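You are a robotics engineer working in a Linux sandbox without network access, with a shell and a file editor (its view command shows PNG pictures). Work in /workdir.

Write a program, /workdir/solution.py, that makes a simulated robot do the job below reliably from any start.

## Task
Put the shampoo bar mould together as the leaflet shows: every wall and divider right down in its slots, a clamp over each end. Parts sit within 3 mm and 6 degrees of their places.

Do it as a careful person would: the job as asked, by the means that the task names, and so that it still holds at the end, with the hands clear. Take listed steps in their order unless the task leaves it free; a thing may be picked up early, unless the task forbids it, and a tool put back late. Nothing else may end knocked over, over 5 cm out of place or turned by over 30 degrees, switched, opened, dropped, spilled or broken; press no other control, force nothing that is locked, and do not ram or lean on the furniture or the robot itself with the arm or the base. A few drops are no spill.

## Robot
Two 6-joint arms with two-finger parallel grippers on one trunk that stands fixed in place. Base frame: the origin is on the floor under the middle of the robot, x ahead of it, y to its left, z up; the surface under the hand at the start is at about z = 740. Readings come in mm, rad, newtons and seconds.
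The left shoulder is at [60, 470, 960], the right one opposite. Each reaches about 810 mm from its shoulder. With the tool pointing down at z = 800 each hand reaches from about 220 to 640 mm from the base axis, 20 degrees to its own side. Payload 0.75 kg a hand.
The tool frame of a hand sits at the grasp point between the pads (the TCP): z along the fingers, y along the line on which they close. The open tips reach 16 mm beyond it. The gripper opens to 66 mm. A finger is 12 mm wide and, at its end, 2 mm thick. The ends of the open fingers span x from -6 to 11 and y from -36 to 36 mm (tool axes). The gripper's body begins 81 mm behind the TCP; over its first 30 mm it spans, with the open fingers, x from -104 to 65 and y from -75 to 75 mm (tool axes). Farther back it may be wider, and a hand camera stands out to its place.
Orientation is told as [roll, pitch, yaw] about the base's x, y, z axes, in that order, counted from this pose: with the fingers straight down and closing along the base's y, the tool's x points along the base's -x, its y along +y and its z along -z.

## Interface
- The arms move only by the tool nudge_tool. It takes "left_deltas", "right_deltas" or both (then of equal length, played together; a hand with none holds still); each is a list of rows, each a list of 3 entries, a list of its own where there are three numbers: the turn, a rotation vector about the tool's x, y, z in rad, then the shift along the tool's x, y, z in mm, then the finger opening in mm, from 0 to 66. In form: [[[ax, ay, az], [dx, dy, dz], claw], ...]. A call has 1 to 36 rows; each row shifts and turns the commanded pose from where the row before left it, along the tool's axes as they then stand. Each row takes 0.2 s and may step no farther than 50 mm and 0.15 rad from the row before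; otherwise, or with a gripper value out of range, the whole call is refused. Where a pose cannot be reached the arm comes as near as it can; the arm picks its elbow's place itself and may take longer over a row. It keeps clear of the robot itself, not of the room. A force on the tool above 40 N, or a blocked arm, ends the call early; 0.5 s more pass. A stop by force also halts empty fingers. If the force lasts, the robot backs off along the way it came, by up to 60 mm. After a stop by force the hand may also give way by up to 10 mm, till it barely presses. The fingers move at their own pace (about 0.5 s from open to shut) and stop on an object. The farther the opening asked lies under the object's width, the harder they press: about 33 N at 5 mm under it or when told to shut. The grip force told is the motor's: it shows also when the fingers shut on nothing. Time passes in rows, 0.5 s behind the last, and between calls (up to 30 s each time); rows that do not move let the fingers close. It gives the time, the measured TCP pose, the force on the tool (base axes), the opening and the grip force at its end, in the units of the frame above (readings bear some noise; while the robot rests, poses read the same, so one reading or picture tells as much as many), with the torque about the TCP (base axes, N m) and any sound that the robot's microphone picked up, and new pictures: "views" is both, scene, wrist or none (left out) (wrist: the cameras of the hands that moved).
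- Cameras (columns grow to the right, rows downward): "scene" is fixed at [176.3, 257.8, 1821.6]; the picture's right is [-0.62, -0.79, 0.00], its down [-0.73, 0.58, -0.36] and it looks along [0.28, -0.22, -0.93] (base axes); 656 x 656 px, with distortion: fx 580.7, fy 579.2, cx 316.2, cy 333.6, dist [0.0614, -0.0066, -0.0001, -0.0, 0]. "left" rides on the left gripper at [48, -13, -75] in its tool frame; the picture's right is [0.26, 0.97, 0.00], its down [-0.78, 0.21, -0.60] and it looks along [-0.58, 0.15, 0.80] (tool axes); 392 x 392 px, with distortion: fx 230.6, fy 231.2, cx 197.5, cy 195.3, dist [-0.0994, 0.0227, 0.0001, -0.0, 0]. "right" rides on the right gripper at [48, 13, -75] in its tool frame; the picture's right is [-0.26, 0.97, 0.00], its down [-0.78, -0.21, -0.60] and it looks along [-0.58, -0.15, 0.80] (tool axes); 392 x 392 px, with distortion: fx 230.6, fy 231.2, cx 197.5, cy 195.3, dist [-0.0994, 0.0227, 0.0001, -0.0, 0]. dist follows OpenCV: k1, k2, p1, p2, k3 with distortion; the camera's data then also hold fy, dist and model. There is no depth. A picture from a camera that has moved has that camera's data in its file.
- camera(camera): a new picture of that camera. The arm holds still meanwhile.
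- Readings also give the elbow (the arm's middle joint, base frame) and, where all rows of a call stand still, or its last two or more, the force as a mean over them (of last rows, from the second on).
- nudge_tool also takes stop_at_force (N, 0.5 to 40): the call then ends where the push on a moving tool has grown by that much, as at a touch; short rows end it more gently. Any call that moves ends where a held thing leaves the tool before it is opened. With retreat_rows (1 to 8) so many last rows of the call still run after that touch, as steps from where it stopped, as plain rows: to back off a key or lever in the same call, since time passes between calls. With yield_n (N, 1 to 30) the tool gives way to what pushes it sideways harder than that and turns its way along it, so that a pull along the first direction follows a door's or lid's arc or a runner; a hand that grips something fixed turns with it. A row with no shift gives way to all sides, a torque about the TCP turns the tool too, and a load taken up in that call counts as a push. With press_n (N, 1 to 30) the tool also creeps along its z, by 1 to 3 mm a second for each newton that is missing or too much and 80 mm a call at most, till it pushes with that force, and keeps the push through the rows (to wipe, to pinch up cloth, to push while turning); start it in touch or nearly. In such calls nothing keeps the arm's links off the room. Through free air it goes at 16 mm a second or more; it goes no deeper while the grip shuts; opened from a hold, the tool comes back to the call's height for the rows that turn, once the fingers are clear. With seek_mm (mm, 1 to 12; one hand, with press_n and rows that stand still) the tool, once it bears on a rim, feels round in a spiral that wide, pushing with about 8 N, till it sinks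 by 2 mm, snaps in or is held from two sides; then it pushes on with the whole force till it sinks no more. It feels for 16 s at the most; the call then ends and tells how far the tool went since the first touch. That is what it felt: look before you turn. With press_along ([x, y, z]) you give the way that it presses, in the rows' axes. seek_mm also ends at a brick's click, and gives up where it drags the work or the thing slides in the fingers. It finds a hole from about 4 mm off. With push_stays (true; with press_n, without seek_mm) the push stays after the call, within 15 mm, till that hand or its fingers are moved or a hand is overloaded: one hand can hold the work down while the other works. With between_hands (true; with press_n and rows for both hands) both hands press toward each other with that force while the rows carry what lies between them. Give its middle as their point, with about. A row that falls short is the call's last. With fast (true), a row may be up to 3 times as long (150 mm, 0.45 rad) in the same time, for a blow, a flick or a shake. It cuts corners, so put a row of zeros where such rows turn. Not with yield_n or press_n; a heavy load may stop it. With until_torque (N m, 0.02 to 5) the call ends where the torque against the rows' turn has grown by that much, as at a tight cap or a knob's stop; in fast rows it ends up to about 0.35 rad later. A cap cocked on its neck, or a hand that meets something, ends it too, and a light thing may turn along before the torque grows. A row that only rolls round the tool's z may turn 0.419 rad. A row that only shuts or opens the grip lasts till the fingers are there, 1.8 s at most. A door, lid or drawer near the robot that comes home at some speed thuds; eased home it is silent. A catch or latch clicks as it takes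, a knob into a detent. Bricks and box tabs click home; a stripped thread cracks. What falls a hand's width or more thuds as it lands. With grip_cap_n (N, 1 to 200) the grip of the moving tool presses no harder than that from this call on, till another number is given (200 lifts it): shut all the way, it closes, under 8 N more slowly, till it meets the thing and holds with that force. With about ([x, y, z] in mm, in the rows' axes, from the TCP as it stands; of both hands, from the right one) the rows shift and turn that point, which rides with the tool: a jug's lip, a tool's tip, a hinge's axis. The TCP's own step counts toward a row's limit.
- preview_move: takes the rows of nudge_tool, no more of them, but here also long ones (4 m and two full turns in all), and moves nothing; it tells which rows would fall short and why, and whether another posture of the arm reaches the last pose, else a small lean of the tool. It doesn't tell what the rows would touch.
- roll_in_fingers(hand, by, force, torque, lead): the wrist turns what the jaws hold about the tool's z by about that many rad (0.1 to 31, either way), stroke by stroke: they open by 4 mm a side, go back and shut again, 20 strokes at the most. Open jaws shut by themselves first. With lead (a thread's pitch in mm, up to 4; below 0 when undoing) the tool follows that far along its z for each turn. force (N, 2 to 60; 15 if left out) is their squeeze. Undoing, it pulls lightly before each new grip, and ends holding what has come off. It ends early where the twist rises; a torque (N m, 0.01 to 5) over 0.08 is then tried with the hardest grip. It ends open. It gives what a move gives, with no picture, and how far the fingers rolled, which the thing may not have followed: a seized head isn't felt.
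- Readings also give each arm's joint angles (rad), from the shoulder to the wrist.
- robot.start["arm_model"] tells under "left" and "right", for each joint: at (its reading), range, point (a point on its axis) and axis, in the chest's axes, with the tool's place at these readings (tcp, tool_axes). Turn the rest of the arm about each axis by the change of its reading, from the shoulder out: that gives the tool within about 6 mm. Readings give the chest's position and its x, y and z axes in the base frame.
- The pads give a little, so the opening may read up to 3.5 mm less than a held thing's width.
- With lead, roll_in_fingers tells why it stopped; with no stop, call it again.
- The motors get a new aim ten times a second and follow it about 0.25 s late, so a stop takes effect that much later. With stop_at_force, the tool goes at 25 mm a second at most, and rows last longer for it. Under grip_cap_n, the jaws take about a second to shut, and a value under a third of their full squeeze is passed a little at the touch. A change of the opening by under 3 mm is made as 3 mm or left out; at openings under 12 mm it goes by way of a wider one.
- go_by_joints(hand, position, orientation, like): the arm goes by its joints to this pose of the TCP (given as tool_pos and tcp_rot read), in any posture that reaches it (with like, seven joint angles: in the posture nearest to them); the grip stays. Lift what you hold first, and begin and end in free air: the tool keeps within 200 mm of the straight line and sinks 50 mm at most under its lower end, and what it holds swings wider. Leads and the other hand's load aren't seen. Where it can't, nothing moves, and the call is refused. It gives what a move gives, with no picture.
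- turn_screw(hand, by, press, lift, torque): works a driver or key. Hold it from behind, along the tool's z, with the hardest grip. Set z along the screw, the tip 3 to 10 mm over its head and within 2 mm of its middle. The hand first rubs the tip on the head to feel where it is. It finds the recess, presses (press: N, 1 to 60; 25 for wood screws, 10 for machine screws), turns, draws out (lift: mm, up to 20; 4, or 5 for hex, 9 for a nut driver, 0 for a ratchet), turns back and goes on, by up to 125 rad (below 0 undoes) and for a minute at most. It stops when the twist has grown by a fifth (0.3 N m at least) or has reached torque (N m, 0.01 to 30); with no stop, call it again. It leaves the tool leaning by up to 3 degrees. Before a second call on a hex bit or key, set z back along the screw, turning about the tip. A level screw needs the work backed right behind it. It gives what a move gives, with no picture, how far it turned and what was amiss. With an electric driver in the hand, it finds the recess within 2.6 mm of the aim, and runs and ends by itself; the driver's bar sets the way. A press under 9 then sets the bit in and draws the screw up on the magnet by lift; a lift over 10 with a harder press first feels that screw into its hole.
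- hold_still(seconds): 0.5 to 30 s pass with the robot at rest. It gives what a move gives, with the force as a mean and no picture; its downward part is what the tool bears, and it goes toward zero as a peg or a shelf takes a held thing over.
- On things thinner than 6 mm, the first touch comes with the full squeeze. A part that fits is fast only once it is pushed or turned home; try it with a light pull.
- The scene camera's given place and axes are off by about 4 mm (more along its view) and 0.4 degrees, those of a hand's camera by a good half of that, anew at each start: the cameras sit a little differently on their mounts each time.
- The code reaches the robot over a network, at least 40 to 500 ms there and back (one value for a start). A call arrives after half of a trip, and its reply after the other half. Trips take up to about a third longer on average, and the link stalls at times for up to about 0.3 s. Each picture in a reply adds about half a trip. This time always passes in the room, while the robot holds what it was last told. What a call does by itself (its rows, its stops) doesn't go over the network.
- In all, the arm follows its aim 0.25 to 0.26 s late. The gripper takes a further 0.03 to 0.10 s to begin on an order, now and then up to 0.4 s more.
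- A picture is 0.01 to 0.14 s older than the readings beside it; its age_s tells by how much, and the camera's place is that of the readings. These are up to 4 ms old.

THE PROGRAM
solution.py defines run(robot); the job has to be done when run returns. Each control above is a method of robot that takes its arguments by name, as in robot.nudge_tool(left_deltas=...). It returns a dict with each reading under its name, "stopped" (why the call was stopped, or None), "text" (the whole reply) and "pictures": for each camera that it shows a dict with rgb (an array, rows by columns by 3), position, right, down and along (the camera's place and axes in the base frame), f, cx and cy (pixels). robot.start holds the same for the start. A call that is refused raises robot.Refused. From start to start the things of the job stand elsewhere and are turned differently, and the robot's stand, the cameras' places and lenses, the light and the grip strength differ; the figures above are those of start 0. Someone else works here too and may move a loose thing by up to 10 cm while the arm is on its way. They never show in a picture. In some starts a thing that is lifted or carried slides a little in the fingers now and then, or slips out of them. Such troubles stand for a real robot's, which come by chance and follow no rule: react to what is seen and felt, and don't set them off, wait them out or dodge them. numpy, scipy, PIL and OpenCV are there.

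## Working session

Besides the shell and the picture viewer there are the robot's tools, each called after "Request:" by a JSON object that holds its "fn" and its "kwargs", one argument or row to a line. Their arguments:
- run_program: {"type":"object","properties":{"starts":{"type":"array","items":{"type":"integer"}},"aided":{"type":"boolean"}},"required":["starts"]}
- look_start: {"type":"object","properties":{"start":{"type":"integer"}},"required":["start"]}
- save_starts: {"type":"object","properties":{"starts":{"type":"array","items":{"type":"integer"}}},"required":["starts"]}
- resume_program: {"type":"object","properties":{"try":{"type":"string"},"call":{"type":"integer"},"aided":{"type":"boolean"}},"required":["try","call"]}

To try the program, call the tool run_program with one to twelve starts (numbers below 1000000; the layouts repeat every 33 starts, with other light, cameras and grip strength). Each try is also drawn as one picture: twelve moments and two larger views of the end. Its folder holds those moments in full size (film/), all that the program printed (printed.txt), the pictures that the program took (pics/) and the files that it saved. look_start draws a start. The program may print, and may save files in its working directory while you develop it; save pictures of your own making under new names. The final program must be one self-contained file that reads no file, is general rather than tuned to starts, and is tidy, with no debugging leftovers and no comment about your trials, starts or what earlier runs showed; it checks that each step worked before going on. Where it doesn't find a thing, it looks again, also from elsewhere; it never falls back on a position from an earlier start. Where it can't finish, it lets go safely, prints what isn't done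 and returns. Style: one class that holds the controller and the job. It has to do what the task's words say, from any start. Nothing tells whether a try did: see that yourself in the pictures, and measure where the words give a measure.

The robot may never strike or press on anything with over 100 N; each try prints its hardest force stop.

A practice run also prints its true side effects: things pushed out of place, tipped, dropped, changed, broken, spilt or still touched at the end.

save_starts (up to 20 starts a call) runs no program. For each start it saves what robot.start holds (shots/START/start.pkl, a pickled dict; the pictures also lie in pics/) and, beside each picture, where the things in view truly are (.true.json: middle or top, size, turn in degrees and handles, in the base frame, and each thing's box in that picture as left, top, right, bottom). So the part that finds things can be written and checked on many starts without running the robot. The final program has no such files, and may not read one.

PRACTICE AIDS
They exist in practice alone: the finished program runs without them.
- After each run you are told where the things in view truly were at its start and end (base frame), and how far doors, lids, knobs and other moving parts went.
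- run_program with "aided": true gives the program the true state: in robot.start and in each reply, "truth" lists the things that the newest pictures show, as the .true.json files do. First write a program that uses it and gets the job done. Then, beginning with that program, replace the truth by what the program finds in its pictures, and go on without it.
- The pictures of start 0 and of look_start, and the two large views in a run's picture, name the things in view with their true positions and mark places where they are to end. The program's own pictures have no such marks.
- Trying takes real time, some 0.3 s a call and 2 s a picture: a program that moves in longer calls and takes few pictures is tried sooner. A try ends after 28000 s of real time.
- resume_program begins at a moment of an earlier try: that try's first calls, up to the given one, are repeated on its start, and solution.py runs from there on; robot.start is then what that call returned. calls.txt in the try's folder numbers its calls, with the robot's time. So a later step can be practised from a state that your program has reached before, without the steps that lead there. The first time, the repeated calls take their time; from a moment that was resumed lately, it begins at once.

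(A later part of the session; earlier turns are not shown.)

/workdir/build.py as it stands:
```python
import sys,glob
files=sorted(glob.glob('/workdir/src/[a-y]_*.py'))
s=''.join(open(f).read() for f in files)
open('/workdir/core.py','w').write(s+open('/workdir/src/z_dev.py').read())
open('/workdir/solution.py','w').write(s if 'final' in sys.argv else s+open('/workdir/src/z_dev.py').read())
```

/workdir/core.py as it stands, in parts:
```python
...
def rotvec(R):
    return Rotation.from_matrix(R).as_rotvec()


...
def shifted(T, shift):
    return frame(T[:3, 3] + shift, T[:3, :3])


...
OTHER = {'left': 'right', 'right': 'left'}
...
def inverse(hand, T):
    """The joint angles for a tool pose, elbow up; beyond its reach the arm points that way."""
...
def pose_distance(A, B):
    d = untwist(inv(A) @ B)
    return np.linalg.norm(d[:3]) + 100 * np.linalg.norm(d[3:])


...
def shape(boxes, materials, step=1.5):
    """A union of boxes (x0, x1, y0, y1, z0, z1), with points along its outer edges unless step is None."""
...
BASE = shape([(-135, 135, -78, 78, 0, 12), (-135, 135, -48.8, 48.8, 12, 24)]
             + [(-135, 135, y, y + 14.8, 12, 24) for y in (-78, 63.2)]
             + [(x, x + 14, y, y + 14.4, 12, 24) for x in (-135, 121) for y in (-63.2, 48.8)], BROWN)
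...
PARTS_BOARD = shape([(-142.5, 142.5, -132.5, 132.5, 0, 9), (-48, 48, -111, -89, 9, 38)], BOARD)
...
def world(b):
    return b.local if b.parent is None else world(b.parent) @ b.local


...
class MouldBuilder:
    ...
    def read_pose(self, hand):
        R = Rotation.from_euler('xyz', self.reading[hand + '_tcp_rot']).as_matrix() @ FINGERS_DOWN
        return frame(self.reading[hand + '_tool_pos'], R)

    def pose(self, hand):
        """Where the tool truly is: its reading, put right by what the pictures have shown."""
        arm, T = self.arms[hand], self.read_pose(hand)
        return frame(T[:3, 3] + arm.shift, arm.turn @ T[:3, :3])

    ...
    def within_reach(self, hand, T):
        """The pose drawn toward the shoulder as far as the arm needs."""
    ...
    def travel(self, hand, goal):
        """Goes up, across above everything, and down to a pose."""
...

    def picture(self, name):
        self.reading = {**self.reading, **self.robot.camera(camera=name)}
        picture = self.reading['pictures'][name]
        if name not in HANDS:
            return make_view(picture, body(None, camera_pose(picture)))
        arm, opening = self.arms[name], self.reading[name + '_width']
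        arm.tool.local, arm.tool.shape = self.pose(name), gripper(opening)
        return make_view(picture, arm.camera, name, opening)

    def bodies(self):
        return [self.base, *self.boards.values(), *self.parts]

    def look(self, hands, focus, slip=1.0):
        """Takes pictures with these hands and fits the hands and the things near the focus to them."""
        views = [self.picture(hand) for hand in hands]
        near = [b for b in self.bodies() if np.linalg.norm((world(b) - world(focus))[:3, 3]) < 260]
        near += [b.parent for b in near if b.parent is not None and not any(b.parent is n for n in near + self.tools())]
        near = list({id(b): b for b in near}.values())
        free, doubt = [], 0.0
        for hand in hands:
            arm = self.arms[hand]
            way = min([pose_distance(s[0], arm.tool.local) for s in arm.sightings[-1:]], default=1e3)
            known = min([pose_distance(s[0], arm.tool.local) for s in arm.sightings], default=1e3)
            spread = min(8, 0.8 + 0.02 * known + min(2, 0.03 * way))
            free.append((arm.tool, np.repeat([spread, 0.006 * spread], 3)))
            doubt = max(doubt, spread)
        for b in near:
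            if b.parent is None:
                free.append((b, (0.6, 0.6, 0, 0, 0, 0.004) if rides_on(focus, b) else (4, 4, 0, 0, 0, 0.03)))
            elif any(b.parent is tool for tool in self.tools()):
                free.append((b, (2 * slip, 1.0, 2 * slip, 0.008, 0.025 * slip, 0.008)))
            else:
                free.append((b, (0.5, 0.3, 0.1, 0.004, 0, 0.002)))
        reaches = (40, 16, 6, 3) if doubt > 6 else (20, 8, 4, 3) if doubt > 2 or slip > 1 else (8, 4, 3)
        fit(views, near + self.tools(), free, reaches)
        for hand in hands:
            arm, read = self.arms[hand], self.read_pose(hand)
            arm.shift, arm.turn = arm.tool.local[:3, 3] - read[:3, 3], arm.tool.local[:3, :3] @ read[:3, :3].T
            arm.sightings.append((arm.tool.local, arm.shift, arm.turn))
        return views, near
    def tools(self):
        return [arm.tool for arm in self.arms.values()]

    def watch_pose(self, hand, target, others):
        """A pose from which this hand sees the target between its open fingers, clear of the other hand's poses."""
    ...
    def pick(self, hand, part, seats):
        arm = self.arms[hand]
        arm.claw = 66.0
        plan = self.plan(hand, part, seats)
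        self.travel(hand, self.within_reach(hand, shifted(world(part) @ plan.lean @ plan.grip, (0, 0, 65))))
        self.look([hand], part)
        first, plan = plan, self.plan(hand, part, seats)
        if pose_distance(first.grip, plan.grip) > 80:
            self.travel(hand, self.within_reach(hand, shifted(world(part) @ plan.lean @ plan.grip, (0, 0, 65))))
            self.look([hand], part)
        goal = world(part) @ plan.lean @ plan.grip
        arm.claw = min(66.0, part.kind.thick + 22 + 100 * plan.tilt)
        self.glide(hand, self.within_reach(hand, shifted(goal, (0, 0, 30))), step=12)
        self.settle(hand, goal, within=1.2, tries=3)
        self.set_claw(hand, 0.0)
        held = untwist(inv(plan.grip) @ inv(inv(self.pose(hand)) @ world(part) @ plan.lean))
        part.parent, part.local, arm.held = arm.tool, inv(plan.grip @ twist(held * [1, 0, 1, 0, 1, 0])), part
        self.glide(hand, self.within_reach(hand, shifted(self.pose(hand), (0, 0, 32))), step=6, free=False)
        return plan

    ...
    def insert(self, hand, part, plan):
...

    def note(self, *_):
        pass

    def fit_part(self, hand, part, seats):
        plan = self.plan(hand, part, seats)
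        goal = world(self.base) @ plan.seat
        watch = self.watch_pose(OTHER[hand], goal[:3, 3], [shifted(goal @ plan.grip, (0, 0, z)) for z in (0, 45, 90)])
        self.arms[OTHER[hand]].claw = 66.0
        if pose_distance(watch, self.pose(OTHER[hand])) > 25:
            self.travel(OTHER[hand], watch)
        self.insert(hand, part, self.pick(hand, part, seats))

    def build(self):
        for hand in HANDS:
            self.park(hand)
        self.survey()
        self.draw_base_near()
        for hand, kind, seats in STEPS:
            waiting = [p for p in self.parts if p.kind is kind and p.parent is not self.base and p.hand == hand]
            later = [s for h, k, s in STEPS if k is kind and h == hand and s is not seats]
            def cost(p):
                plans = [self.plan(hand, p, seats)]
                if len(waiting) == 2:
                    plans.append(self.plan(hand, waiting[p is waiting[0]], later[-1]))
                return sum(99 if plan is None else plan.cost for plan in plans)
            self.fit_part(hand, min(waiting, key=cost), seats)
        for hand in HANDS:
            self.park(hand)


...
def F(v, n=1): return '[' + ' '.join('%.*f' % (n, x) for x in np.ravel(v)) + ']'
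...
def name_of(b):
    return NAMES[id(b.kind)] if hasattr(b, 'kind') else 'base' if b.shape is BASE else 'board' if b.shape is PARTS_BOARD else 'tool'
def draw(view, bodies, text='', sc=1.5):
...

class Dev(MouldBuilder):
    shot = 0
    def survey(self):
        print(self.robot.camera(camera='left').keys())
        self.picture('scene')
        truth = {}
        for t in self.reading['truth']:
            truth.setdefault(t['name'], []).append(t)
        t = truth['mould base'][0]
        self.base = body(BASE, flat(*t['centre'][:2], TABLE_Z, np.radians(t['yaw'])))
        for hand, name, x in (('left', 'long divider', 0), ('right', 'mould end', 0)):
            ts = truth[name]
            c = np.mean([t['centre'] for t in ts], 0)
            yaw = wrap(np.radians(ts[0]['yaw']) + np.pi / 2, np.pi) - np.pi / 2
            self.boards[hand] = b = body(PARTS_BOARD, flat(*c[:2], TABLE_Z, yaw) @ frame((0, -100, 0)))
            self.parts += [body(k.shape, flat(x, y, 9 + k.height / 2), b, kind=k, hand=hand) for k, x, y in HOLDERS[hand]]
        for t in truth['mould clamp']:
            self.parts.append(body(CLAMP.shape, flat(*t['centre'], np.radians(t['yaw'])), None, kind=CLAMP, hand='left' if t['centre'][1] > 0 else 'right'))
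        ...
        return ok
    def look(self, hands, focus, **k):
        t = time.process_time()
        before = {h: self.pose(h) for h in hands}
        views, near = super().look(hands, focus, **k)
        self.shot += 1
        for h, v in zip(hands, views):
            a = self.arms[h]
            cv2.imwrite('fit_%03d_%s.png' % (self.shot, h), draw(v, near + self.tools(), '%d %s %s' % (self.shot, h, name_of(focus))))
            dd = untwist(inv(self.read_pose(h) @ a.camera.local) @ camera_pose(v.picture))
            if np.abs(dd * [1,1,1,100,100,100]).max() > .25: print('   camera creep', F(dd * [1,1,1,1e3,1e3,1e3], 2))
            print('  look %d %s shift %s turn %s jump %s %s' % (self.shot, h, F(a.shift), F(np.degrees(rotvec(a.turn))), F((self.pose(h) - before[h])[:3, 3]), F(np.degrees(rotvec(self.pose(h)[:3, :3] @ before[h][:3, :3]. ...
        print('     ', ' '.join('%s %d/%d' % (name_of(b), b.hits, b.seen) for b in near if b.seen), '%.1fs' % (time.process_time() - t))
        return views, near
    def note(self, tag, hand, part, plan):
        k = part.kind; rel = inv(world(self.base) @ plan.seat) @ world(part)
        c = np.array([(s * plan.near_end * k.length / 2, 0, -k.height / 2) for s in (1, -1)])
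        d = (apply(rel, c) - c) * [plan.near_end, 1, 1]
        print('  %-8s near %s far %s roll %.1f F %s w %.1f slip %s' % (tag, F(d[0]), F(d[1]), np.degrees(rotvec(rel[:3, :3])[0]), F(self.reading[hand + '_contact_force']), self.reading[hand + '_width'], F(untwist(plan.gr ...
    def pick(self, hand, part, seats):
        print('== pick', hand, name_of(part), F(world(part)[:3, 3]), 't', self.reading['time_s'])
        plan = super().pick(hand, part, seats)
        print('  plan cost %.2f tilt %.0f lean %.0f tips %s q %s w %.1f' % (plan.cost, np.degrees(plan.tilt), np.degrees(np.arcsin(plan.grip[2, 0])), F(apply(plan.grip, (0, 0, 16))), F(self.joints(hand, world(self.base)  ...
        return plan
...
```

View /workdir/v/m.png

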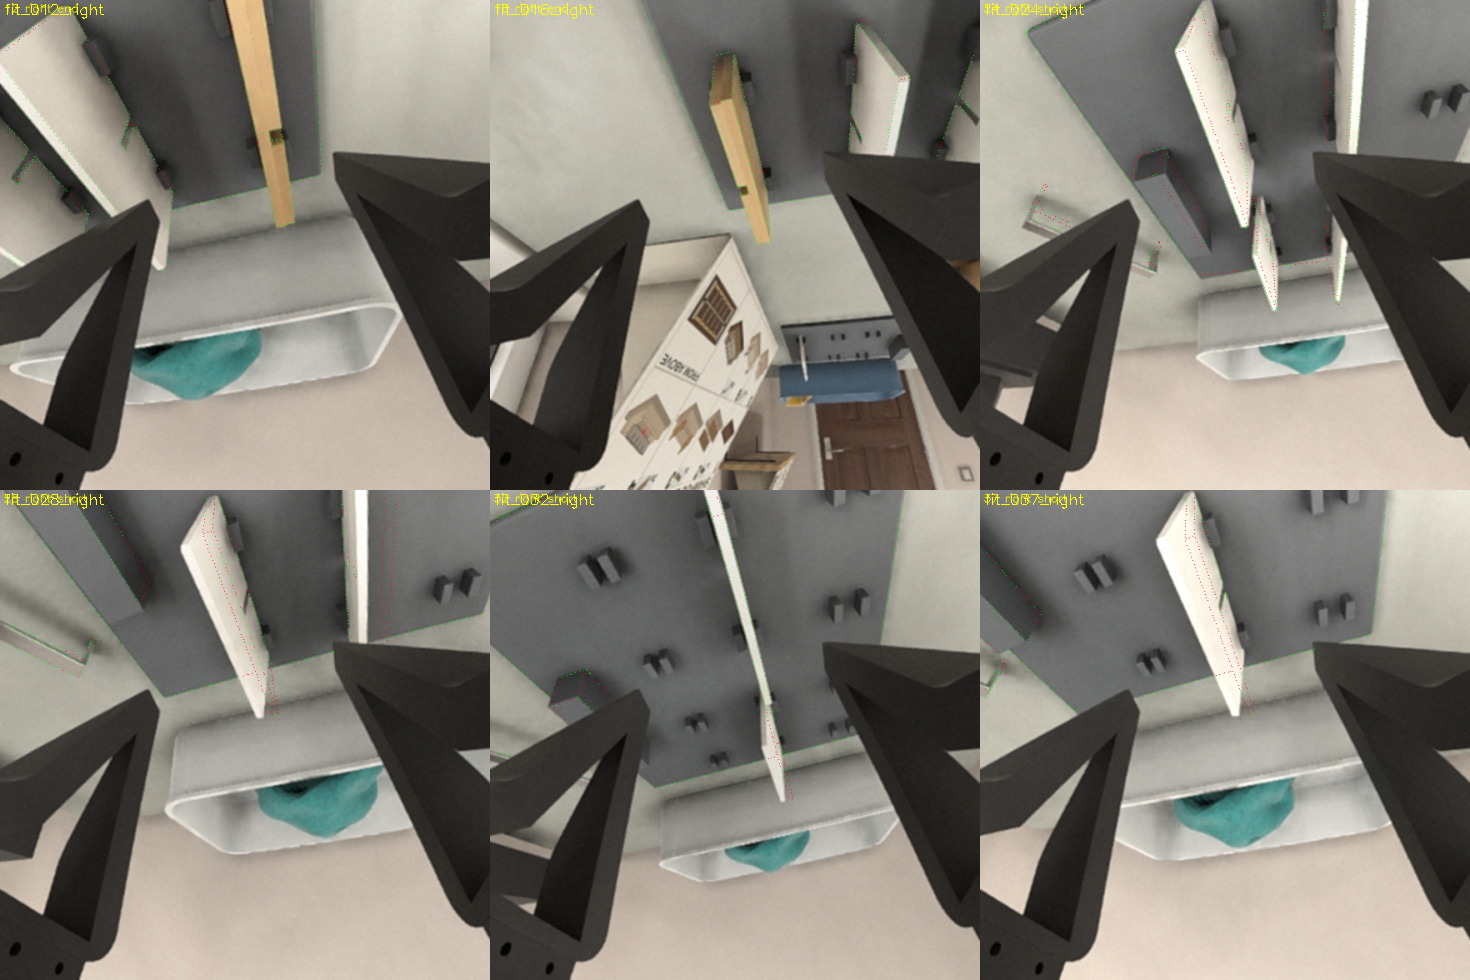

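```bash
cd /workdir && python - <<'E'
s=open('src/z_dev.py').read()
s=s.replace("        print(self.robot.camera(camera='left').keys())\n","")
a=s.index("    def look(self, hands, focus, **k):"); b=s.index("    def note(self")
s=s[:a]+'''    def picture(self, name):
        view = super().picture(name)
        self.taken[name] = view.picture
        self.truths += self.reading.get('truth') or []
        return view
    def true_miss(self, focus):
        """estimated minus true place of the focus, relative to what it is measured against, in the focus's axes"""
        def find(b, names):
            c = [t for t in self.truths if t['name'] == names]
            return min(c, key=lambda t: np.linalg.norm(np.array(t['centre']) - world(b)[:3, 3]), default=None)
        if not hasattr(focus, 'kind'):
            t = find(focus, 'mould base')
            return '' if t is None else 'abs ' + F(world(focus)[:2, 3] - t['centre'][:2])
        t = find(focus, TRUE_NAMES[name_of(focus)])
        if t is None: return ''
        d = world(focus)[:3, 3] - t['centre']
        if any(focus.parent is x for x in self.tools()) or focus.parent is self.base:
            tb = find(self.base, 'mould base')
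            if tb is not None:
                return 'rel ' + F(world(focus)[:3, :3].T @ (d - (world(self.base)[:3, 3] + (0, 0, 12) - tb['centre'])))
        return 'abs ' + F(d)
    def look(self, hands, focus, **k):
        t = time.process_time()
        before = {h: self.pose(h) for h in hands}
        self.shot += 1
        state = dumps(({n: v for n, v in self.__dict__.items() if n not in ('robot', 'taken', 'reading', 'truths')}, hands, focus, k))
        self.taken, self.truths = {}, []
        result = super().look(hands, focus, **k)
        views, near = result[:2]
        if self.robot is not None and not getattr(self.robot, 'replay', False):
            pickle.dump((state, {n: v for n, v in self.reading.items() if n != 'pictures'}, {n: {**p, 'rgb': cv2.imencode('.png', p['rgb'])[1]} for n, p in self.taken.items()}, self.truths), open('look_%03d.pkl' % self.shot, 'wb'))
        for h, v in zip(hands, views):
            a = self.arms[h]
            q = inverse(h, self.read_pose(h))
            print('  look %d %s shift %s jump %s %s dq %s q %s' % (self.shot, h, F((self.pose(h) - self.read_pose(h))[:3, 3]), F((self.pose(h) - before[h])[:3, 3]), F(np.degrees(rotvec(self.pose(h)[:3, :3] @ before[h][:3, :3].T))), F((inverse(h, self.pose(h)) - q) * 1e3, 0), F(q, 2)))
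        print('     ', ' '.join('%s%s %d/%d' % ('*' * (b is focus), name_of(b), b.hits, b.seen) for b in near if b.seen), '%.1fs' % (time.process_time() - t), self.true_miss(focus))
        self.last = views, near
        return result
'''+s[b:]
s=s.replace("    shot = 0\n","    shot = 0\n    taken = {}\n    truths = []\n")
s=s.replace("class Dev(","""TRUE_NAMES = dict(side='mould side', end='mould end', long='long divider', short='short divider', clamp='mould clamp')
import io
def shared():
    d = dict(BASE=BASE, PARTS_BOARD=PARTS_BOARD)
    for n in ('SIDE_WALL', 'END_WALL', 'LONG_DIVIDER', 'SHORT_DIVIDER', 'CLAMP'):
        d[n] = globals()[n]; d[n + '.shape'] = globals()[n].shape
    return d
def dumps(x):
    ids = {id(v): n for n, v in shared().items()}
    f = io.BytesIO(); p = pickle.Pickler(f); p.persistent_id = lambda o: ids.get(id(o))
    x[0].pop('last', None)
    p.dump(x); return f.getvalue()
def loads(b):
    p = pickle.Unpickler(io.BytesIO(b)); p.persistent_load = lambda n: shared()[n]
    return p.load()

class Dev(""")
open('src/z_dev.py','w').write(s)

s=open('src/f_job.py').read()
old=s[s.index("    def fit_part("):s.index("    def build(")]
new='''    def fit_part(self, hand, part, seats):
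        plan = self.plan(hand, part, seats)
        self.arms[hand].claw = 66.0
        self.travel(hand, self.within_reach(hand, shifted(world(part) @ plan.lean @ plan.grip, (0, 0, 65))))
        goal = world(self.base) @ plan.seat
        watch = self.watch_pose(OTHER[hand], goal[:3, 3], [shifted(goal @ plan.grip, (0, 0, z)) for z in (0, 45, 90)])
        self.arms[OTHER[hand]].claw = 66.0
        if pose_distance(watch, self.pose(OTHER[hand])) > 25:
            self.travel(OTHER[hand], watch)
        self.insert(hand, part, self.pick(hand, part, seats))

'''
s=s.replace(old,new)
s=s.replace("""        self.travel(hand, self.within_reach(hand, shifted(world(part) @ plan.lean @ plan.grip, (0, 0, 65))))
        self.look([hand], part)
        first""","""        self.look([hand], part)
        first""")
open('src/f_job.py','w').write(s)
E
cat > replay.py <<'E'
"""replay saved looks offline: python replay.py run_dir n1 n2 ... -> v/m.png"""
import sys, pickle, glob, cv2, numpy as np
import core
from core import *
class Fake:
    replay = True
    def __init__(s, pics, truth): s.pics, s.truth = pics, truth
    def camera(s, camera):
        p = s.pics[camera]
        return {'pictures': {camera: {**p, 'rgb': cv2.imdecode(p['rgb'], 1)}}, 'truth': s.truth}
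def load(run, n):
    state, reading, pics, truth = pickle.load(open('%s/look_%03d.pkl' % (run, n), 'rb'))
    d, hands, focus, k = loads(state)
    m = Dev.__new__(Dev); m.__dict__.update(d); m.reading = reading; m.robot = Fake(pics, truth); m.shot = n - 1
    return m, hands, focus, k
def grid(ims, cols):
    while len(ims) % cols: ims.append(np.zeros_like(ims[0]))
    return np.vstack([np.hstack(ims[i:i + cols]) for i in range(0, len(ims), cols)])
def rundir(a): return glob.glob('runs/%03d_*' % int(a))[0]
if __name__ == '__main__':
    run, ims = rundir(sys.argv[1]), []
    for n in sys.argv[2:]:
        m, hands, focus, k = load(run, int(n))
        m.look(hands, focus, **k)
        views, near = m.last
        ims += [draw(v, near + m.tools(), '%s %s' % (n, h), 1.25 * 392 / v.mask.shape[0]) for h, v in zip(hands, views)]
    cv2.imwrite('v/m.png', grid(ims, min(3, len(ims)) if len(ims) != 4 else 2))
E
python build.py
```

```text
(no output)
```

Request:
{"fn": "run_program", "kwargs": {
  "starts": [4,5,7],
  "aided": true
}}

```text
start 4: the program ran to its end; ended at 591 s after 335 calls; force stops 0; side effects: none; picture: runs/016_start4/film.png
truly, at the start (base frame, mm): mould base middle [528.0, -18.0, 752.0], turned -89.0 degrees; mould side middle [514.0, 278.0, 780.0], turned -90.0 degrees; mould end middle [655.0, -263.0, 774.0], turned -90.0 degrees; mould clamp middle [370.0, -357.0, 763.0], turned -61.0 degrees; mould side middle [579.0, 278.0, 780.0], turned -90.0 degrees; mould end middle [655.0, -407.0, 774.0], turned -90.0 degrees; mould clamp middle [367.0, 263.0, 763.0], turned 66.0 degrees; long divider middle [649.0, 278.0, 774.0], turned -90.0 degrees; short divider middle [520.0, -263.0, 780.0], turned -90.0 degrees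; short divider middle [520.0, -407.0, 780.0], turned -90.0 degrees; short divider middle [585.0, -263.0, 780.0], turned -90.0 degrees; short divider middle [585.0, -407.0, 780.0], turned -90.0 degrees; parts board middle [555.0, -335.0, 759.0], turned -90.0 degrees; teal t-shirt middle [556.0, -618.0, 776.0], its own corners (two of the hem, then the upper outer ends) [[569.0, -700.0, 746.0], [552.0, -631.0, 745.0], [660.0, -571.0, 745.0], [481.0, -675.0, 745.0]], the middle of its top edge [581.0, -540.0, 750.0], 19% lying open; laundry tub middle [565.0, -626.0, 782.0], turned -90.0 degrees
truly, at the end (base frame, mm): mould base middle [353.0, -7.0, 752.0], turned -51.0 degrees; mould side middle [396.0, 28.0, 783.0], turned 129.0 degrees; mould end middle [287.0, 75.0, 789.0], turned -141.0 degrees; mould clamp middle [425.0, -82.0, 822.0], turned 39.0 degrees; mould side middle [310.0, -42.0, 783.0], turned -51.0 degrees; mould end middle [420.0, -89.0, 789.0], turned 39.0 degrees; mould clamp middle [288.0, 73.0, 810.0], turned 39.0 degrees; long divider middle [354.0, -7.0, 789.0], turned -51.0 degrees; short divider middle [391.0, -54.0, 795.0], turned 39.0 degrees; short divider middle [366.0, -23.0, 795.0], turned 39.0 degrees; short divider middle [341.0, 8.0, 795.0], turned -141.0 degrees; short divider middle [316.0, 39.0, 795.0], turned 39.0 degrees
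3 right shift [-0.3 5.0 5.3] jump [0.4 0.6 -0.2] [-0.4 -0.1 -0.1] dq [-7 -13 10 52 -31 23] q [0.85 0.57 1.56 -0.15 0.70 0.21]
      base 22/86 side 222/264 side 103/109 long 264/286 end 35/39 end 51/72 short 156/159 short 111/114 short 71/71 short 200/205 *clamp 143/288 0.5s rel [-4.0 -3.4 -6.6]
  seen     near [-4.8 -1.9 5.9] far [-4.8 -0.9 5.0] roll -0.2 F [-1.5 -2.8 8.7] w 12.9 slip [-7.6 -3.8 -1.7 0.0 2.9 0.2]
== pick left clamp [372.9 265.7 763.0] t 548.3
  look 44 left shift [-1.7 1.1 4.5] jump [1.2 1.3 6.6] [-0.9 0.9 0.7] dq [-41 -33 11 92 -24 -7] q [0.77 0.36 1.88 -0.41 1.07 2.07]
      board 242/291 *clamp 187/212 0.1s abs [5.7 2.7 0.0]
  plan cost 0.10 tilt 0 lean -18 tips [0.0 0.0 6.0] q [1.20 0.62 1.50 -0.39 1.19 1.96] w 12.9
  look 45 right shift [-1.6 7.2 5.5] jump [-1.0 0.9 -1.1] [0.3 0.4 0.0] dq [-6 -15 8 61 -38 8] q [1.11 0.15 2.09 -0.01 0.66 -0.11]
  look 45 left shift [-3.7 2.8 -1.3] jump [-5.3 0.8 -5.5] [0.5 0.1 -0.4] dq [-20 -19 21 62 -22 42] q [1.25 0.54 1.48 -0.42 1.30 1.99]
      base 171/276 side 161/168 side 165/178 long 212/225 end 97/131 short 37/42 short 143/145 short 153/155 clamp 2/25 *clamp 194/212 0.6s rel [-0.2 1.1 -0.2]
  look 46 right shift [-1.7 7.2 5.6] jump [-0.1 0.0 0.1] [0.1 0.0 0.0] dq [-7 -16 9 63 -39 6] q [1.11 0.15 2.09 -0.01 0.66 -0.11]
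  look 46 left shift [-3.5 2.8 -1.4] jump [0.3 -0.0 -0.2] [-0.1 -0.0 0.0] dq [-20 -19 20 62 -23 42] q [1.24 0.57 1.45 -0.44 1.28 2.01]
      base 172/279 side 154/160 side 128/149 long 223/234 end 45/53 short 40/44 short 159/161 short 149/150 clamp 1/25 *clamp 192/225 0.3s rel [-0.1 0.9 -0.3]
  entry    near [2.5 0.5 30.6] far [2.6 0.5 37.5] roll -0.0 F [-2.0 3.1 0.8] w 12.9 slip [-0.7 0.1 4.6 0.3 0.8 -0.6]
  entered  near [-1.5 -0.7 17.7] far [-1.3 -0.7 24.6] roll -0.1 F [-0.5 -2.1 3.1] w 12.9 slip [-0.7 0.1 4.6 0.3 0.8 -0.6]
  down     near [-0.1 -1.8 4.9] far [-0.1 -1.7 5.6] roll -0.8 F [-3.7 3.4 18.8] w 12.9 slip [-0.7 0.1 4.6 0.3 0.8 -0.6]
  look 47 right shift [-1.7 7.2 5.8] jump [-0.1 0.0 0.2] [-0.2 -0.1 0.0] dq [-5 -15 7 58 -35 11] q [1.11 0.15 2.10 -0.01 0.66 -0.12]
  look 47 left shift [-2.9 2.8 -1.7] jump [0.6 -0.0 -0.3] [-0.3 -0.6 0.2] dq [-18 -21 30 52 -36 51] q [1.21 0.60 1.52 -0.42 1.16 2.02]
      base 208/295 side 100/101 side 139/157 long 166/195 end 11/20 short 36/38 short 63/67 short 136/137 clamp 0/24 *clamp 172/193 0.4s rel [0.2 0.9 -1.0]
  seen     near [-0.5 -2.6 5.7] far [-0.5 -1.8 4.4] roll -1.4 F [-3.9 6.9 13.1] w 12.9 slip [-1.0 0.1 4.7 0.4 2.1 -0.4]

start 5: the program ran to its end; ended at 607 s after 330 calls; force stops 0; side effects: none; picture: runs/016_start5/film.png
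truly, at the start (base frame, mm): mould base middle [589.0, 77.0, 752.0], turned -87.0 degrees; mould side middle [520.0, 375.0, 780.0], turned -90.0 degrees; mould end middle [655.0, -163.0, 774.0], turned -90.0 degrees; mould clamp middle [367.0, -219.0, 763.0], turned -70.0 degrees; mould side middle [585.0, 375.0, 780.0], turned -90.0 degrees; mould end middle [655.0, -307.0, 774.0], turned -90.0 degrees; mould clamp middle [355.0, 378.0, 763.0], turned 152.0 degrees; long divider middle [655.0, 375.0, 774.0], turned -90.0 degrees; short divider middle [520.0, -163.0, 780.0], turned -90.0 degrees; short divider middle [520.0, -307.0, 780.0], turned -90.0 degrees; short divider middle [585.0, -163.0, 780.0], turned -90.0 degrees; short divider middle [585.0, -307.0, 780.0], turned -90.0 degrees; parts board middle [555.0, -235.0, 759.0], turned -90.0 degrees
truly, at the end (base frame, mm): mould base middle [355.0, 71.0, 752.0], turned -55.0 degrees; mould side middle [382.0, 90.0, 770.0], turned 125.0 degrees; mould end middle [240.0, 240.0, 745.0], turned -141.0 degrees; mould clamp middle [410.0, -17.0, 806.0], turned 37.0 degrees; mould side middle [310.0, 39.0, 783.0], turned -55.0 degrees; mould end middle [466.0, -70.0, 751.0], turned 18.0 degrees; mould clamp middle [284.0, 145.0, 808.0], turned 43.0 degrees; long divider middle [340.0, 52.0, 766.0], turned -55.0 degrees; short divider middle [390.0, 24.0, 806.0], turned -144.0 degrees; short divider middle [358.0, 84.0, 778.0], turned 31.0 degrees; short divider middle [333.0, 122.0, 781.0], turned -153.0 degrees; short divider middle [305.0, 160.0, 780.0], turned 35.0 degrees
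 0/6 short 25/169 short 5/84 short 14/75 short 13/174 *clamp 123/223 0.4s rel [5.0 -1.7 -3.2]
  seen     near [0.4 -1.9 -2.0] far [0.6 2.4 1.9] roll -1.0 F [-0.6 -2.0 -0.9] w 13.0 slip [4.3 -0.3 1.1 -0.5 0.2 0.4]
== pick left clamp [355.6 383.0 763.0] t 551.4
  look 44 left shift [2.0 4.8 10.6] jump [2.3 4.0 11.4] [-1.0 -2.5 0.1] dq [-7 -56 29 -16 -29 5] q [0.32 0.29 1.97 -0.04 1.20 2.99]
      board 12/12 *clamp 200/212 0.1s abs [0.6 4.9 0.0]
  look 45 left shift [0.8 4.9 2.5] jump [-2.7 11.5 0.7] [-0.7 -0.6 -1.2] dq [-7 -11 -1 -39 6 16] q [0.18 -0.06 2.49 0.30 0.43 -0.58]
      board 257/326 *clamp 123/139 base 27/28 0.1s abs [0.6 4.7 0.0]
  plan cost 0.10 tilt 0 lean -18 tips [0.0 0.0 6.0] q [0.76 0.39 1.89 0.41 0.95 -2.01] w 13.2
  look 46 right shift [0.2 3.9 9.3] jump [-0.1 0.4 1.8] [-1.4 1.1 1.1] dq [-7 1 -42 32 57 -42] q [1.16 0.34 1.80 0.02 0.72 -0.06]
  look 46 left shift [5.9 8.1 -10.1] jump [1.0 9.6 -7.0] [-0.8 0.3 -3.5] dq [-24 19 10 -4 -14 -87] q [0.71 0.30 1.84 0.40 1.14 -2.01]
      base 260/346 side 12/192 side 151/212 long 44/202 end 5/45 short 9/13 short 8/99 short 26/127 short 12/159 clamp 35/57 *clamp 115/211 0.7s rel [9.8 6.2 -6.3]
  look 47 right shift [0.1 3.6 9.9] jump [-0.1 -0.3 0.6] [0.2 -0.2 0.1] dq [-6 -2 -37 29 52 -42] q [1.16 0.34 1.80 0.02 0.72 -0.06]
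  look 47 left shift [6.7 10.1 -10.5] jump [0.7 2.0 -0.3] [-0.5 0.8 -0.5] dq [-36 24 8 13 -0 -115] q [0.75 0.31 1.84 0.42 1.09 -1.89]
      base 265/341 side 13/167 side 147/199 long 38/196 end 4/46 short 12/18 short 14/99 short 26/126 short 13/168 clamp 38/60 *clamp 136/232 0.5s rel [11.9 5.7 -7.0]
  entry    near [3.1 0.3 30.8] far [3.3 0.1 38.2] roll 0.0 F [0.8 -1.1 4.2] w 13.2 slip [-2.2 0.7 1.2 -0.1 -0.2 -0.0]
  entered  near [-1.2 -0.2 17.0] far [-1.0 -0.5 24.4] roll -0.1 F [1.5 -0.8 3.1] w 13.2 slip [-2.2 0.7 1.2 -0.1 -0.2 -0.0]
  down     near [0.5 0.5 -5.9] far [0.5 0.2 -6.0] roll -0.0 F [1.4 -0.8 3.4] w 13.2 slip [-2.2 0.7 1.2 -0.1 -0.2 -0.0]
  look 48 right shift [0.1 3.7 10.1] jump [0.0 0.1 0.2] [0.0 0.0 0.0] dq [-6 -2 -38 31 52 -43] q [1.16 0.34 1.80 0.02 0.72 -0.06]
  look 48 left shift [6.4 8.1 -10.0] jump [-0.2 -2.0 0.5] [0.3 -0.2 -0.2] dq [-30 25 3 11 -5 -111] q [0.80 0.38 1.88 0.37 0.95 -1.84]
      base 248/330 side 12/150 side 103/154 long 44/142 end 15/97 short 7/51 short 14/63 short 9/129 clamp 37/57 *clamp 41/132 0.4s rel [7.9 3.8 -8.0]
  seen     near [-3.3 0.9 -5.9] far [-3.3 1.1 -6.0] roll 0.6 F [-0.3 0.2 -1.6] w 13.2 slip [-3.5 0.8 0.7 -0.0 0.0 -0.1]

start 7: the program ran to its end; ended at 622 s after 356 calls; force stops 2, the hardest at 42 N; side effects: none; picture: runs/016_start7/film.png
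truly, at the start (base frame, mm): mould base middle [518.0, 42.0, 752.0], turned -169.0 degrees; mould side middle [524.0, 381.0, 780.0], turned -89.0 degrees; mould end middle [652.0, -186.0, 774.0], turned -91.0 degrees; mould clamp middle [353.0, -225.0, 763.0], turned -161.0 degrees; mould side middle [589.0, 382.0, 780.0], turned -89.0 degrees; mould end middle [650.0, -330.0, 774.0], turned -91.0 degrees; mould clamp middle [392.0, 446.0, 763.0], turned 101.0 degrees; long divider middle [659.0, 383.0, 774.0], turned -89.0 degrees; short divider middle [517.0, -184.0, 780.0], turned -91.0 degrees; short divider middle [515.0, -328.0, 780.0], turned -91.0 degrees; short divider middle [582.0, -185.0, 780.0], turned -91.0 degrees; short divider middle [580.0, -329.0, 780.0], turned -91.0 degrees; parts board middle [559.0, 382.0, 759.0], turned -89.0 degrees; parts board middle [551.0, -256.0, 759.0], turned -91.0 degrees; leaflet middle [820.0, 125.0, 873.0], turned -90.0 degrees
truly, at the end (base frame, mm): mould base middle [354.0, 28.0, 752.0], turned 145.0 degrees; mould side middle [373.0, 59.0, 770.0], turned 142.0 degrees; mould end middle [657.0, -183.0, 774.0], turned -89.0 degrees; mould clamp middle [354.0, -238.0, 747.0], turned -156.0 degrees; mould side middle [296.0, -3.0, 790.0], turned -34.0 degrees; mould end middle [478.0, -91.0, 751.0], turned 55.0 degrees; mould clamp middle [257.0, 83.0, 821.0], turned 56.0 degrees; long divider middle [369.0, 73.0, 778.0], turned -39.0 degrees; short divider middle [525.0, -185.0, 780.0], turned -89.0 degrees; short divider middle [240.0, 73.0, 804.0], turned 52.0 degrees; short divider middle [339.0, 82.0, 782.0], turned -166.0 degrees; short divider middle [309.0, 23.0, 818.0], turned 112.0 degrees
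k 43 right shift [-19.5 13.2 11.2] jump [3.9 -0.8 4.1] [-0.2 -1.4 -2.0] dq [49 -96 176 -57 -228 263] q [0.85 0.71 1.35 -0.08 0.83 -0.00]
      base 84/118 side 50/165 side 26/133 long 40/225 end 14/98 end 8/123 short 26/162 short 6/72 short 7/65 short 16/179 *clamp 33/73 0.4s rel [183.2 86.1 60.2]
  seen     near [-0.1 -2.4 -4.5] far [-0.0 -6.7 -4.7] roll -1.0 F [-4.1 -4.6 -0.3] w 0.0 slip [-7.6 0.1 4.3 -0.0 5.0 0.4]
== pick left clamp [390.3 445.2 763.0] t 578.1
  look 44 left shift [-0.9 -3.4 13.5] jump [1.9 -3.6 10.7] [-1.9 0.3 0.5] dq [-18 -6 -57 81 97 -11] q [0.27 0.23 2.08 -0.37 0.96 2.20]
      board 133/137 *clamp 187/201 0.1s abs [-1.7 -0.8 0.0]
  plan cost 0.10 tilt 0 lean -18 tips [0.0 0.0 6.0] q [1.23 0.52 1.72 -0.40 1.07 2.14] w 13.0
  look 45 right shift [-24.3 5.2 23.3] jump [1.1 -0.6 -1.2] [-0.4 1.9 -1.1] dq [62 -67 -0 -11 62 199] q [1.09 0.22 2.07 0.08 0.59 -0.30]
  look 45 left shift [-2.8 18.4 -5.8] jump [1.5 11.1 -4.7] [4.4 -9.2 0.5] dq [63 35 27 -154 93 -2] q [1.25 0.44 1.60 -0.35 1.23 2.31]
      base 208/242 side 26/236 side 11/133 long 34/208 end 13/44 short 7/18 short 3/50 short 8/126 short 22/138 *clamp 116/197 0.6s rel [23.0 -1.3 -16.0]
  look 46 right shift [-24.3 5.4 23.2] jump [-0.0 0.2 -0.1] [0.0 -0.1 0.1] dq [62 -66 -0 -12 61 199] q [1.09 0.22 2.07 0.08 0.59 -0.30]
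  look 46 left shift [-2.5 16.7 -5.4] jump [0.3 -1.7 0.3] [0.7 0.1 -0.5] dq [68 46 -10 -166 121 2] q [1.20 0.46 1.60 -0.22 1.16 2.21]
      base 211/245 side 23/185 side 12/135 long 33/212 end 11/43 short 8/15 short 7/34 short 12/141 short 15/144 *clamp 119/224 0.4s rel [24.8 -3.1 -14.0]
  entry    near [3.1 0.4 29.7] far [3.3 0.1 37.5] roll 0.1 F [0.4 -3.3 1.0] w 13.0 slip [-1.8 -2.3 6.4 0.3 2.4 0.0]
  entered  near [-0.6 -0.2 19.5] far [-0.4 -0.9 26.6] roll -0.2 F [-0.1 -0.6 3.6] w 13.0 slip [-1.8 -2.3 6.4 0.3 2.4 0.0]
  down     near [2.2 -1.3 -2.0] far [2.2 -2.0 -2.6] roll -0.4 F [0.8 -1.9 3.7] w 13.0 slip [-1.8 -2.3 6.4 0.3 2.4 0.0]
  look 47 right shift [-24.3 5.4 23.6] jump [0.0 -0.1 0.4] [0.1 -0.1 -0.0] dq [63 -68 2 -14 59 202] q [1.09 0.22 2.07 0.09 0.59 -0.30]
  look 47 left shift [-4.5 18.5 -1.6] jump [-2.0 1.8 3.8] [0.2 1.1 0.4] dq [64 38 -23 -156 149 15] q [1.17 0.49 1.69 -0.18 0.99 2.19]
      base 215/272 side 23/100 side 17/147 long 23/149 end 8/47 short 5/12 short 6/31 short 10/48 short 17/127 *clamp 72/194 0.4s rel [25.7 3.1 -9.5]
  seen     near [2.5 5.8 3.8] far [2.6 5.4 -0.2] roll 0.7 F [1.3 -4.3 -0.6] w 13.0 slip [-0.9 -2.3 6.8 0.3 3.4 -0.4]
```

```bash
cd /workdir && for s in 5 7; do head -24 runs/016_start$s/printed.txt | cut -c1-200; echo; done; grep -E "rel|entr|down|seen" runs/016_start4/printed.txt | sed 's/.*\*\([a-z]* [0-9/]*\).*rel/   \1 rel/' | cut -c1-130 | head -24
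```

```text
  look 1 left shift [1.3 -1.6 -3.4] jump [1.3 -1.6 -3.4] [0.4 -0.8 0.2] dq [6 3 5 -15 -17 9] q [0.63 0.85 0.78 0.16 1.39 -0.91]
      *base 369/390 end 70/76 short 52/57 short 63/74 board 193/207 0.1s abs [0.0 0.0]
  look 2 left shift [1.5 -0.4 -3.5] jump [0.2 1.1 -0.1] [0.2 -0.1 0.0] dq [6 3 4 -20 -18 13] q [0.62 0.93 0.92 0.19 1.17 -0.96]
      *base 279/340 end 27/32 short 19/23 short 24/30 board 69/104 0.1s abs [-0.0 0.0]
== drag [589.0 77.0] -87 -> [360.0 70.0] -54 room [22 22 19 16 20 17 30 35] w 15.5
   now [358.1 69.8] -54
  look 3 left shift [5.1 -4.2 -4.8] jump [3.7 -3.7 -1.3] [-0.5 -0.0 0.6] dq [2 22 -17 -23 -11 27] q [1.08 0.41 1.62 -0.01 0.95 0.14]
      *base 374/384 0.1s abs [3.1 -1.2]
== pick left side [520.0 375.0 780.0] t 72.3
  look 4 left shift [-0.4 0.8 -0.7] jump [-1.7 2.4 2.7] [0.4 0.1 -0.3] dq [5 -5 14 -18 -14 16] q [0.33 0.56 1.41 -0.30 1.30 1.99]
      board 180/242 *side 197/203 side 137/142 long 87/95 clamp 82/85 0.2s abs [-0.2 0.1 0.0]
  plan cost 0.10 tilt 0 lean -18 tips [0.0 0.0 12.0] q [0.79 0.53 1.72 0.11 0.58 -0.22] w 11.2
  look 5 right shift [0.4 2.6 12.3] jump [0.4 2.6 12.3] [0.8 -0.3 0.2] dq [0 -19 -12 6 16 -5] q [0.98 0.41 1.66 0.02 0.78 -0.06]
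  look 5 left shift [2.9 -3.9 0.8] jump [-2.2 0.3 5.6] [1.4 -0.3 0.1] dq [18 12 -26 -69 13 75] q [0.79 0.45 1.69 0.10 0.67 -0.23]
      base 724/735 *side 399/458 0.2s rel [2.1 1.9 4.7]
  look 6 right shift [0.5 2.6 12.0] jump [0.1 0.0 -0.3] [-0.1 0.1 -0.0] dq [-0 -17 -14 7 19 -5] q [0.98 0.42 1.66 0.02 0.78 -0.06]
  look 6 left shift [2.4 -4.0 -0.7] jump [-0.5 -0.1 -1.5] [-0.2 0.3 0.0] dq [16 13 -23 -63 8 74] q [0.78 0.49 1.71 0.15 0.62 -0.27]
      base 575/589 *side 411/462 0.1s rel [1.3 3.3 3.2]
  entry    near [-3.8 -0.2 15.6] far [-3.7 -1.1 23.1] roll 0.1 F [-0.5 1.2 2.7] w 11.2 slip [1.8 1.9 0.9 1.5 1.0 -0.1]
  entered  near [-3.3 -0.7 8.9] far [-3.0 -1.4 19.8] roll -0.3 F [-1.2 0.6 15.5] w 11.2 slip [1.8 1.9 0.9 1.5 1.0 -0.1]
  down     near [-5.5 -1.1 8.4] far [-5.4 -2.1 14.8] roll -0.4 F [-8.7 8.6 26.0] w 11.5 slip [1.8 1.9 0.9 1.5 1.0 -0.1]
  look 7 right shift [0.5 2.5 11.6] jump [-0.0 -0.1 -0.4] [-0.0 -0.1 -0.0] dq [1 -17 -12 3 16 -1] q [0.98 0.42 1.66 0.02 0.78 -0.06]
  look 7 left shift [2.4 -3.6 -0.2] jump [-0.0 0.4 0.6] [0.0 0.5 0.1] dq [14 14 -29 -55 21 69] q [0.80 0.51 1.71 0.08 0.59 -0.21]
      base 508/520 *side 406/459 0.1s rel [2.2 2.1 2.2]

  look 1 left shift [-0.7 10.9 0.1] jump [-0.7 10.9 0.1] [-0.9 2.0 3.3] dq [-25 -16 24 33 11 26] q [0.74 0.75 0.97 -0.16 1.32 0.96]
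      *base 234/237 0.1s abs [0.0 -0.1]
  look 2 left shift [-1.5 7.8 5.2] jump [-0.8 -3.1 5.1] [0.8 1.2 0.5] dq [-19 3 -33 43 73 21] q [0.76 0.87 1.05 -0.21 1.08 0.98]
      *base 219/234 0.0s abs [0.0 -0.0]
== drag [518.0 42.0] 11 -> [360.0 60.0] -54 room [54 54 54 54 71 42 23 40] w 15.5
   now [354.0 54.6] -54
  look 3 left shift [-5.8 13.0 4.8] jump [-4.3 5.2 -0.4] [0.5 -0.9 -13.2] dq [-31 -24 19 65 49 -221] q [0.82 0.50 1.45 0.01 0.98 -0.22]
      *base 338/346 0.1s abs [-17.9 14.6]
== pick left side [524.0 380.6 780.0] t 66.4
  look 4 left shift [-2.8 0.2 2.8] jump [-2.1 -10.7 2.8] [0.9 0.1 1.1] dq [-6 23 -51 28 78 38] q [0.35 0.56 1.43 -0.34 1.24 2.02]
      board 165/240 *side 191/198 side 133/136 long 87/94 clamp 84/89 0.2s abs [-0.1 -0.1 0.0]
  plan cost 0.10 tilt 0 lean -18 tips [0.0 0.0 12.0] q [0.83 0.56 1.69 0.07 0.56 -0.25] w 11.4
  look 5 right shift [-25.1 16.7 17.2] jump [-25.1 16.7 17.2] [1.9 0.4 -8.0] dq [80 -36 -3 -62 16 260] q [0.97 0.37 1.72 0.02 0.76 -0.07]
  look 5 left shift [-2.6 6.5 8.3] jump [3.2 -6.5 3.5] [2.6 -0.8 2.7] dq [-15 -9 -32 50 98 -171] q [0.88 0.53 1.61 -0.08 0.64 0.15]
      base 660/712 *side 297/358 0.2s rel [-19.5 3.4 5.8]
  look 6 right shift [-25.2 16.7 17.1] jump [-0.1 0.0 -0.2] [-0.0 0.0 0.0] dq [81 -35 -4 -62 16 261] q [0.97 0.37 1.73 0.02 0.76 -0.07]
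  look 6 left shift [-1.6 6.4 7.1] jump [1.0 -0.1 -1.2] [-0.3 -0.1 0.2] dq [-18 -9 -31 57 97 -174] q [0.85 0.51 1.71 -0.03 0.52 0.10]
      base 573/608 *side 323/354 0.1s rel [-19.4 3.2 4.5]
  entry    near [-4.0 0.4 16.1] far [-3.9 0.7 23.0] roll -0.1 F [0.5 0.5 2.3] w 11.4 slip [0.2 3.0 0.2 0.5 0.6 -0.0]
  entered  near [-5.3 0.2 11.0] far [-4.9 1.2 23.4] roll -0.0 F [-1.2 1.2 17.1] w 11.4 slip [0.2 3.0 0.2 0.5 0.6 -0.0]
  down     near [-9.3 0.2 5.9] far [-9.1 0.4 15.0] roll 0.2 F [-2.8 2.1 19.8] w 11.8 slip [0.2 3.0 0.2 0.5 0.6 -0.0]
  look 7 right shift [-25.3 16.6 17.1] jump [-0.1 -0.1 0.0] [0.1 -0.0 -0.1] dq [81 -36 -2 -62 15 263] q [0.97 0.37 1.73 0.02 0.76 -0.07]
  look 7 left shift [-1.4 6.6 7.3] jump [0.1 0.2 0.2] [0.1 0.6 0.5] dq [-20 -8 -36 67 108 -176] q [0.85 0.55 1.70 -0.04 0.50 0.11]
      base 499/531 *side 281/327 0.1s rel [-19.4 3.4 6.1]

   side 291/363 rel [0.7 1.1 3.6]
   side 292/363 rel [0.7 2.7 3.2]
  entry    near [-3.7 0.6 15.9] far [-3.6 0.4 22.8] roll 0.1 F [0.1 0.6 4.4] w 11.1 slip [-4.7 0.1 -2.0 0.6 -0.0 -0.4]
  down     near [-0.2 2.0 2.3] far [-0.2 2.3 4.0] roll -0.1 F [-12.6 13.5 18.7] w 11.1 slip [-4.7 0.1 -2.0 0.6 -0.0 -0.4]
   side 215/275 rel [1.4 2.0 3.7]
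  seen     near [1.5 0.8 4.4] far [1.5 0.9 2.9] roll -0.7 F [-7.4 7.6 12.5] w 11.1 slip [-2.3 -0.2 -2.6 0.3 -0.5 -0.2]
   side 215/279 rel [1.2 0.3 0.3]
   side 222/279 rel [1.1 0.7 0.8]
  entry    near [-4.8 0.9 16.4] far [-4.7 0.6 24.0] roll 0.0 F [0.7 -2.3 3.7] w 11.1 slip [0.6 -0.3 1.8 -0.6 -0.8 -0.5]
  down     near [0.6 0.4 -0.0] far [0.6 -0.3 0.2] roll 0.3 F [-5.4 11.4 10.8] w 11.1 slip [0.6 -0.3 1.8 -0.6 -0.8 -0.5]
   side 160/213 rel [1.2 -0.9 0.1]
  seen     near [-0.8 -1.3 -0.7] far [-0.8 -0.1 0.9] roll 0.8 F [-4.9 10.1 3.5] w 11.1 slip [0.4 -0.3 2.1 -0.6 -0.8 -0.5]
   end 241/258 rel [-1.5 -0.2 0.2]
   end 245/268 rel [-1.6 -0.3 0.3]
  entry    near [-0.2 -0.7 52.5] far [-0.0 -0.8 58.1] roll -0.3 F [3.6 3.0 -3.1] w 8.9 slip [-0.5 -1.7 2.1 -0.1 0.3 0.1]
  down     near [-0.3 -0.1 0.2] far [-0.3 0.1 0.5] roll 0.0 F [0.0 0.8 14.8] w 8.9 slip [-0.5 -1.7 2.1 -0.1 0.3 0.1]
   end 215/227 rel [-3.5 -1.4 -0.5]
  seen     near [0.8 -0.1 -0.7] far [0.8 -0.8 -0.4] roll 0.5 F [-1.7 -1.1 6.2] w 8.9 slip [-1.5 -1.6 3.0 -0.3 0.1 0.0]
   end 179/198 rel [0.2 0.7 0.8]
   end 197/213 rel [-0.2 1.0 1.1]
  entry    near [-2.6 0.1 54.0] far [-2.4 -0.1 60.7] roll 0.1 F [-0.7 2.9 2.9] w 8.9 slip [0.1 1.3 -2.0 0.1 0.6 0.5]
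  down     near [-0.3 -0.5 1.0] far [-0.3 -1.1 1.8] roll 0.1 F [-2.9 -4.9 12.5] w 8.9 slip [0.1 1.3 -2.0 0.1 0.6 0.5]
   end 96/98 rel [0.1 0.6 1.1]
  seen     near [0.6 -0.6 1.3] far [0.6 -0.6 0.8] roll -0.5 F [-2.1 -3.2 4.9] w 8.9 slip [0.8 1.3 -2.3 -0.2 1.7 0.5]
```

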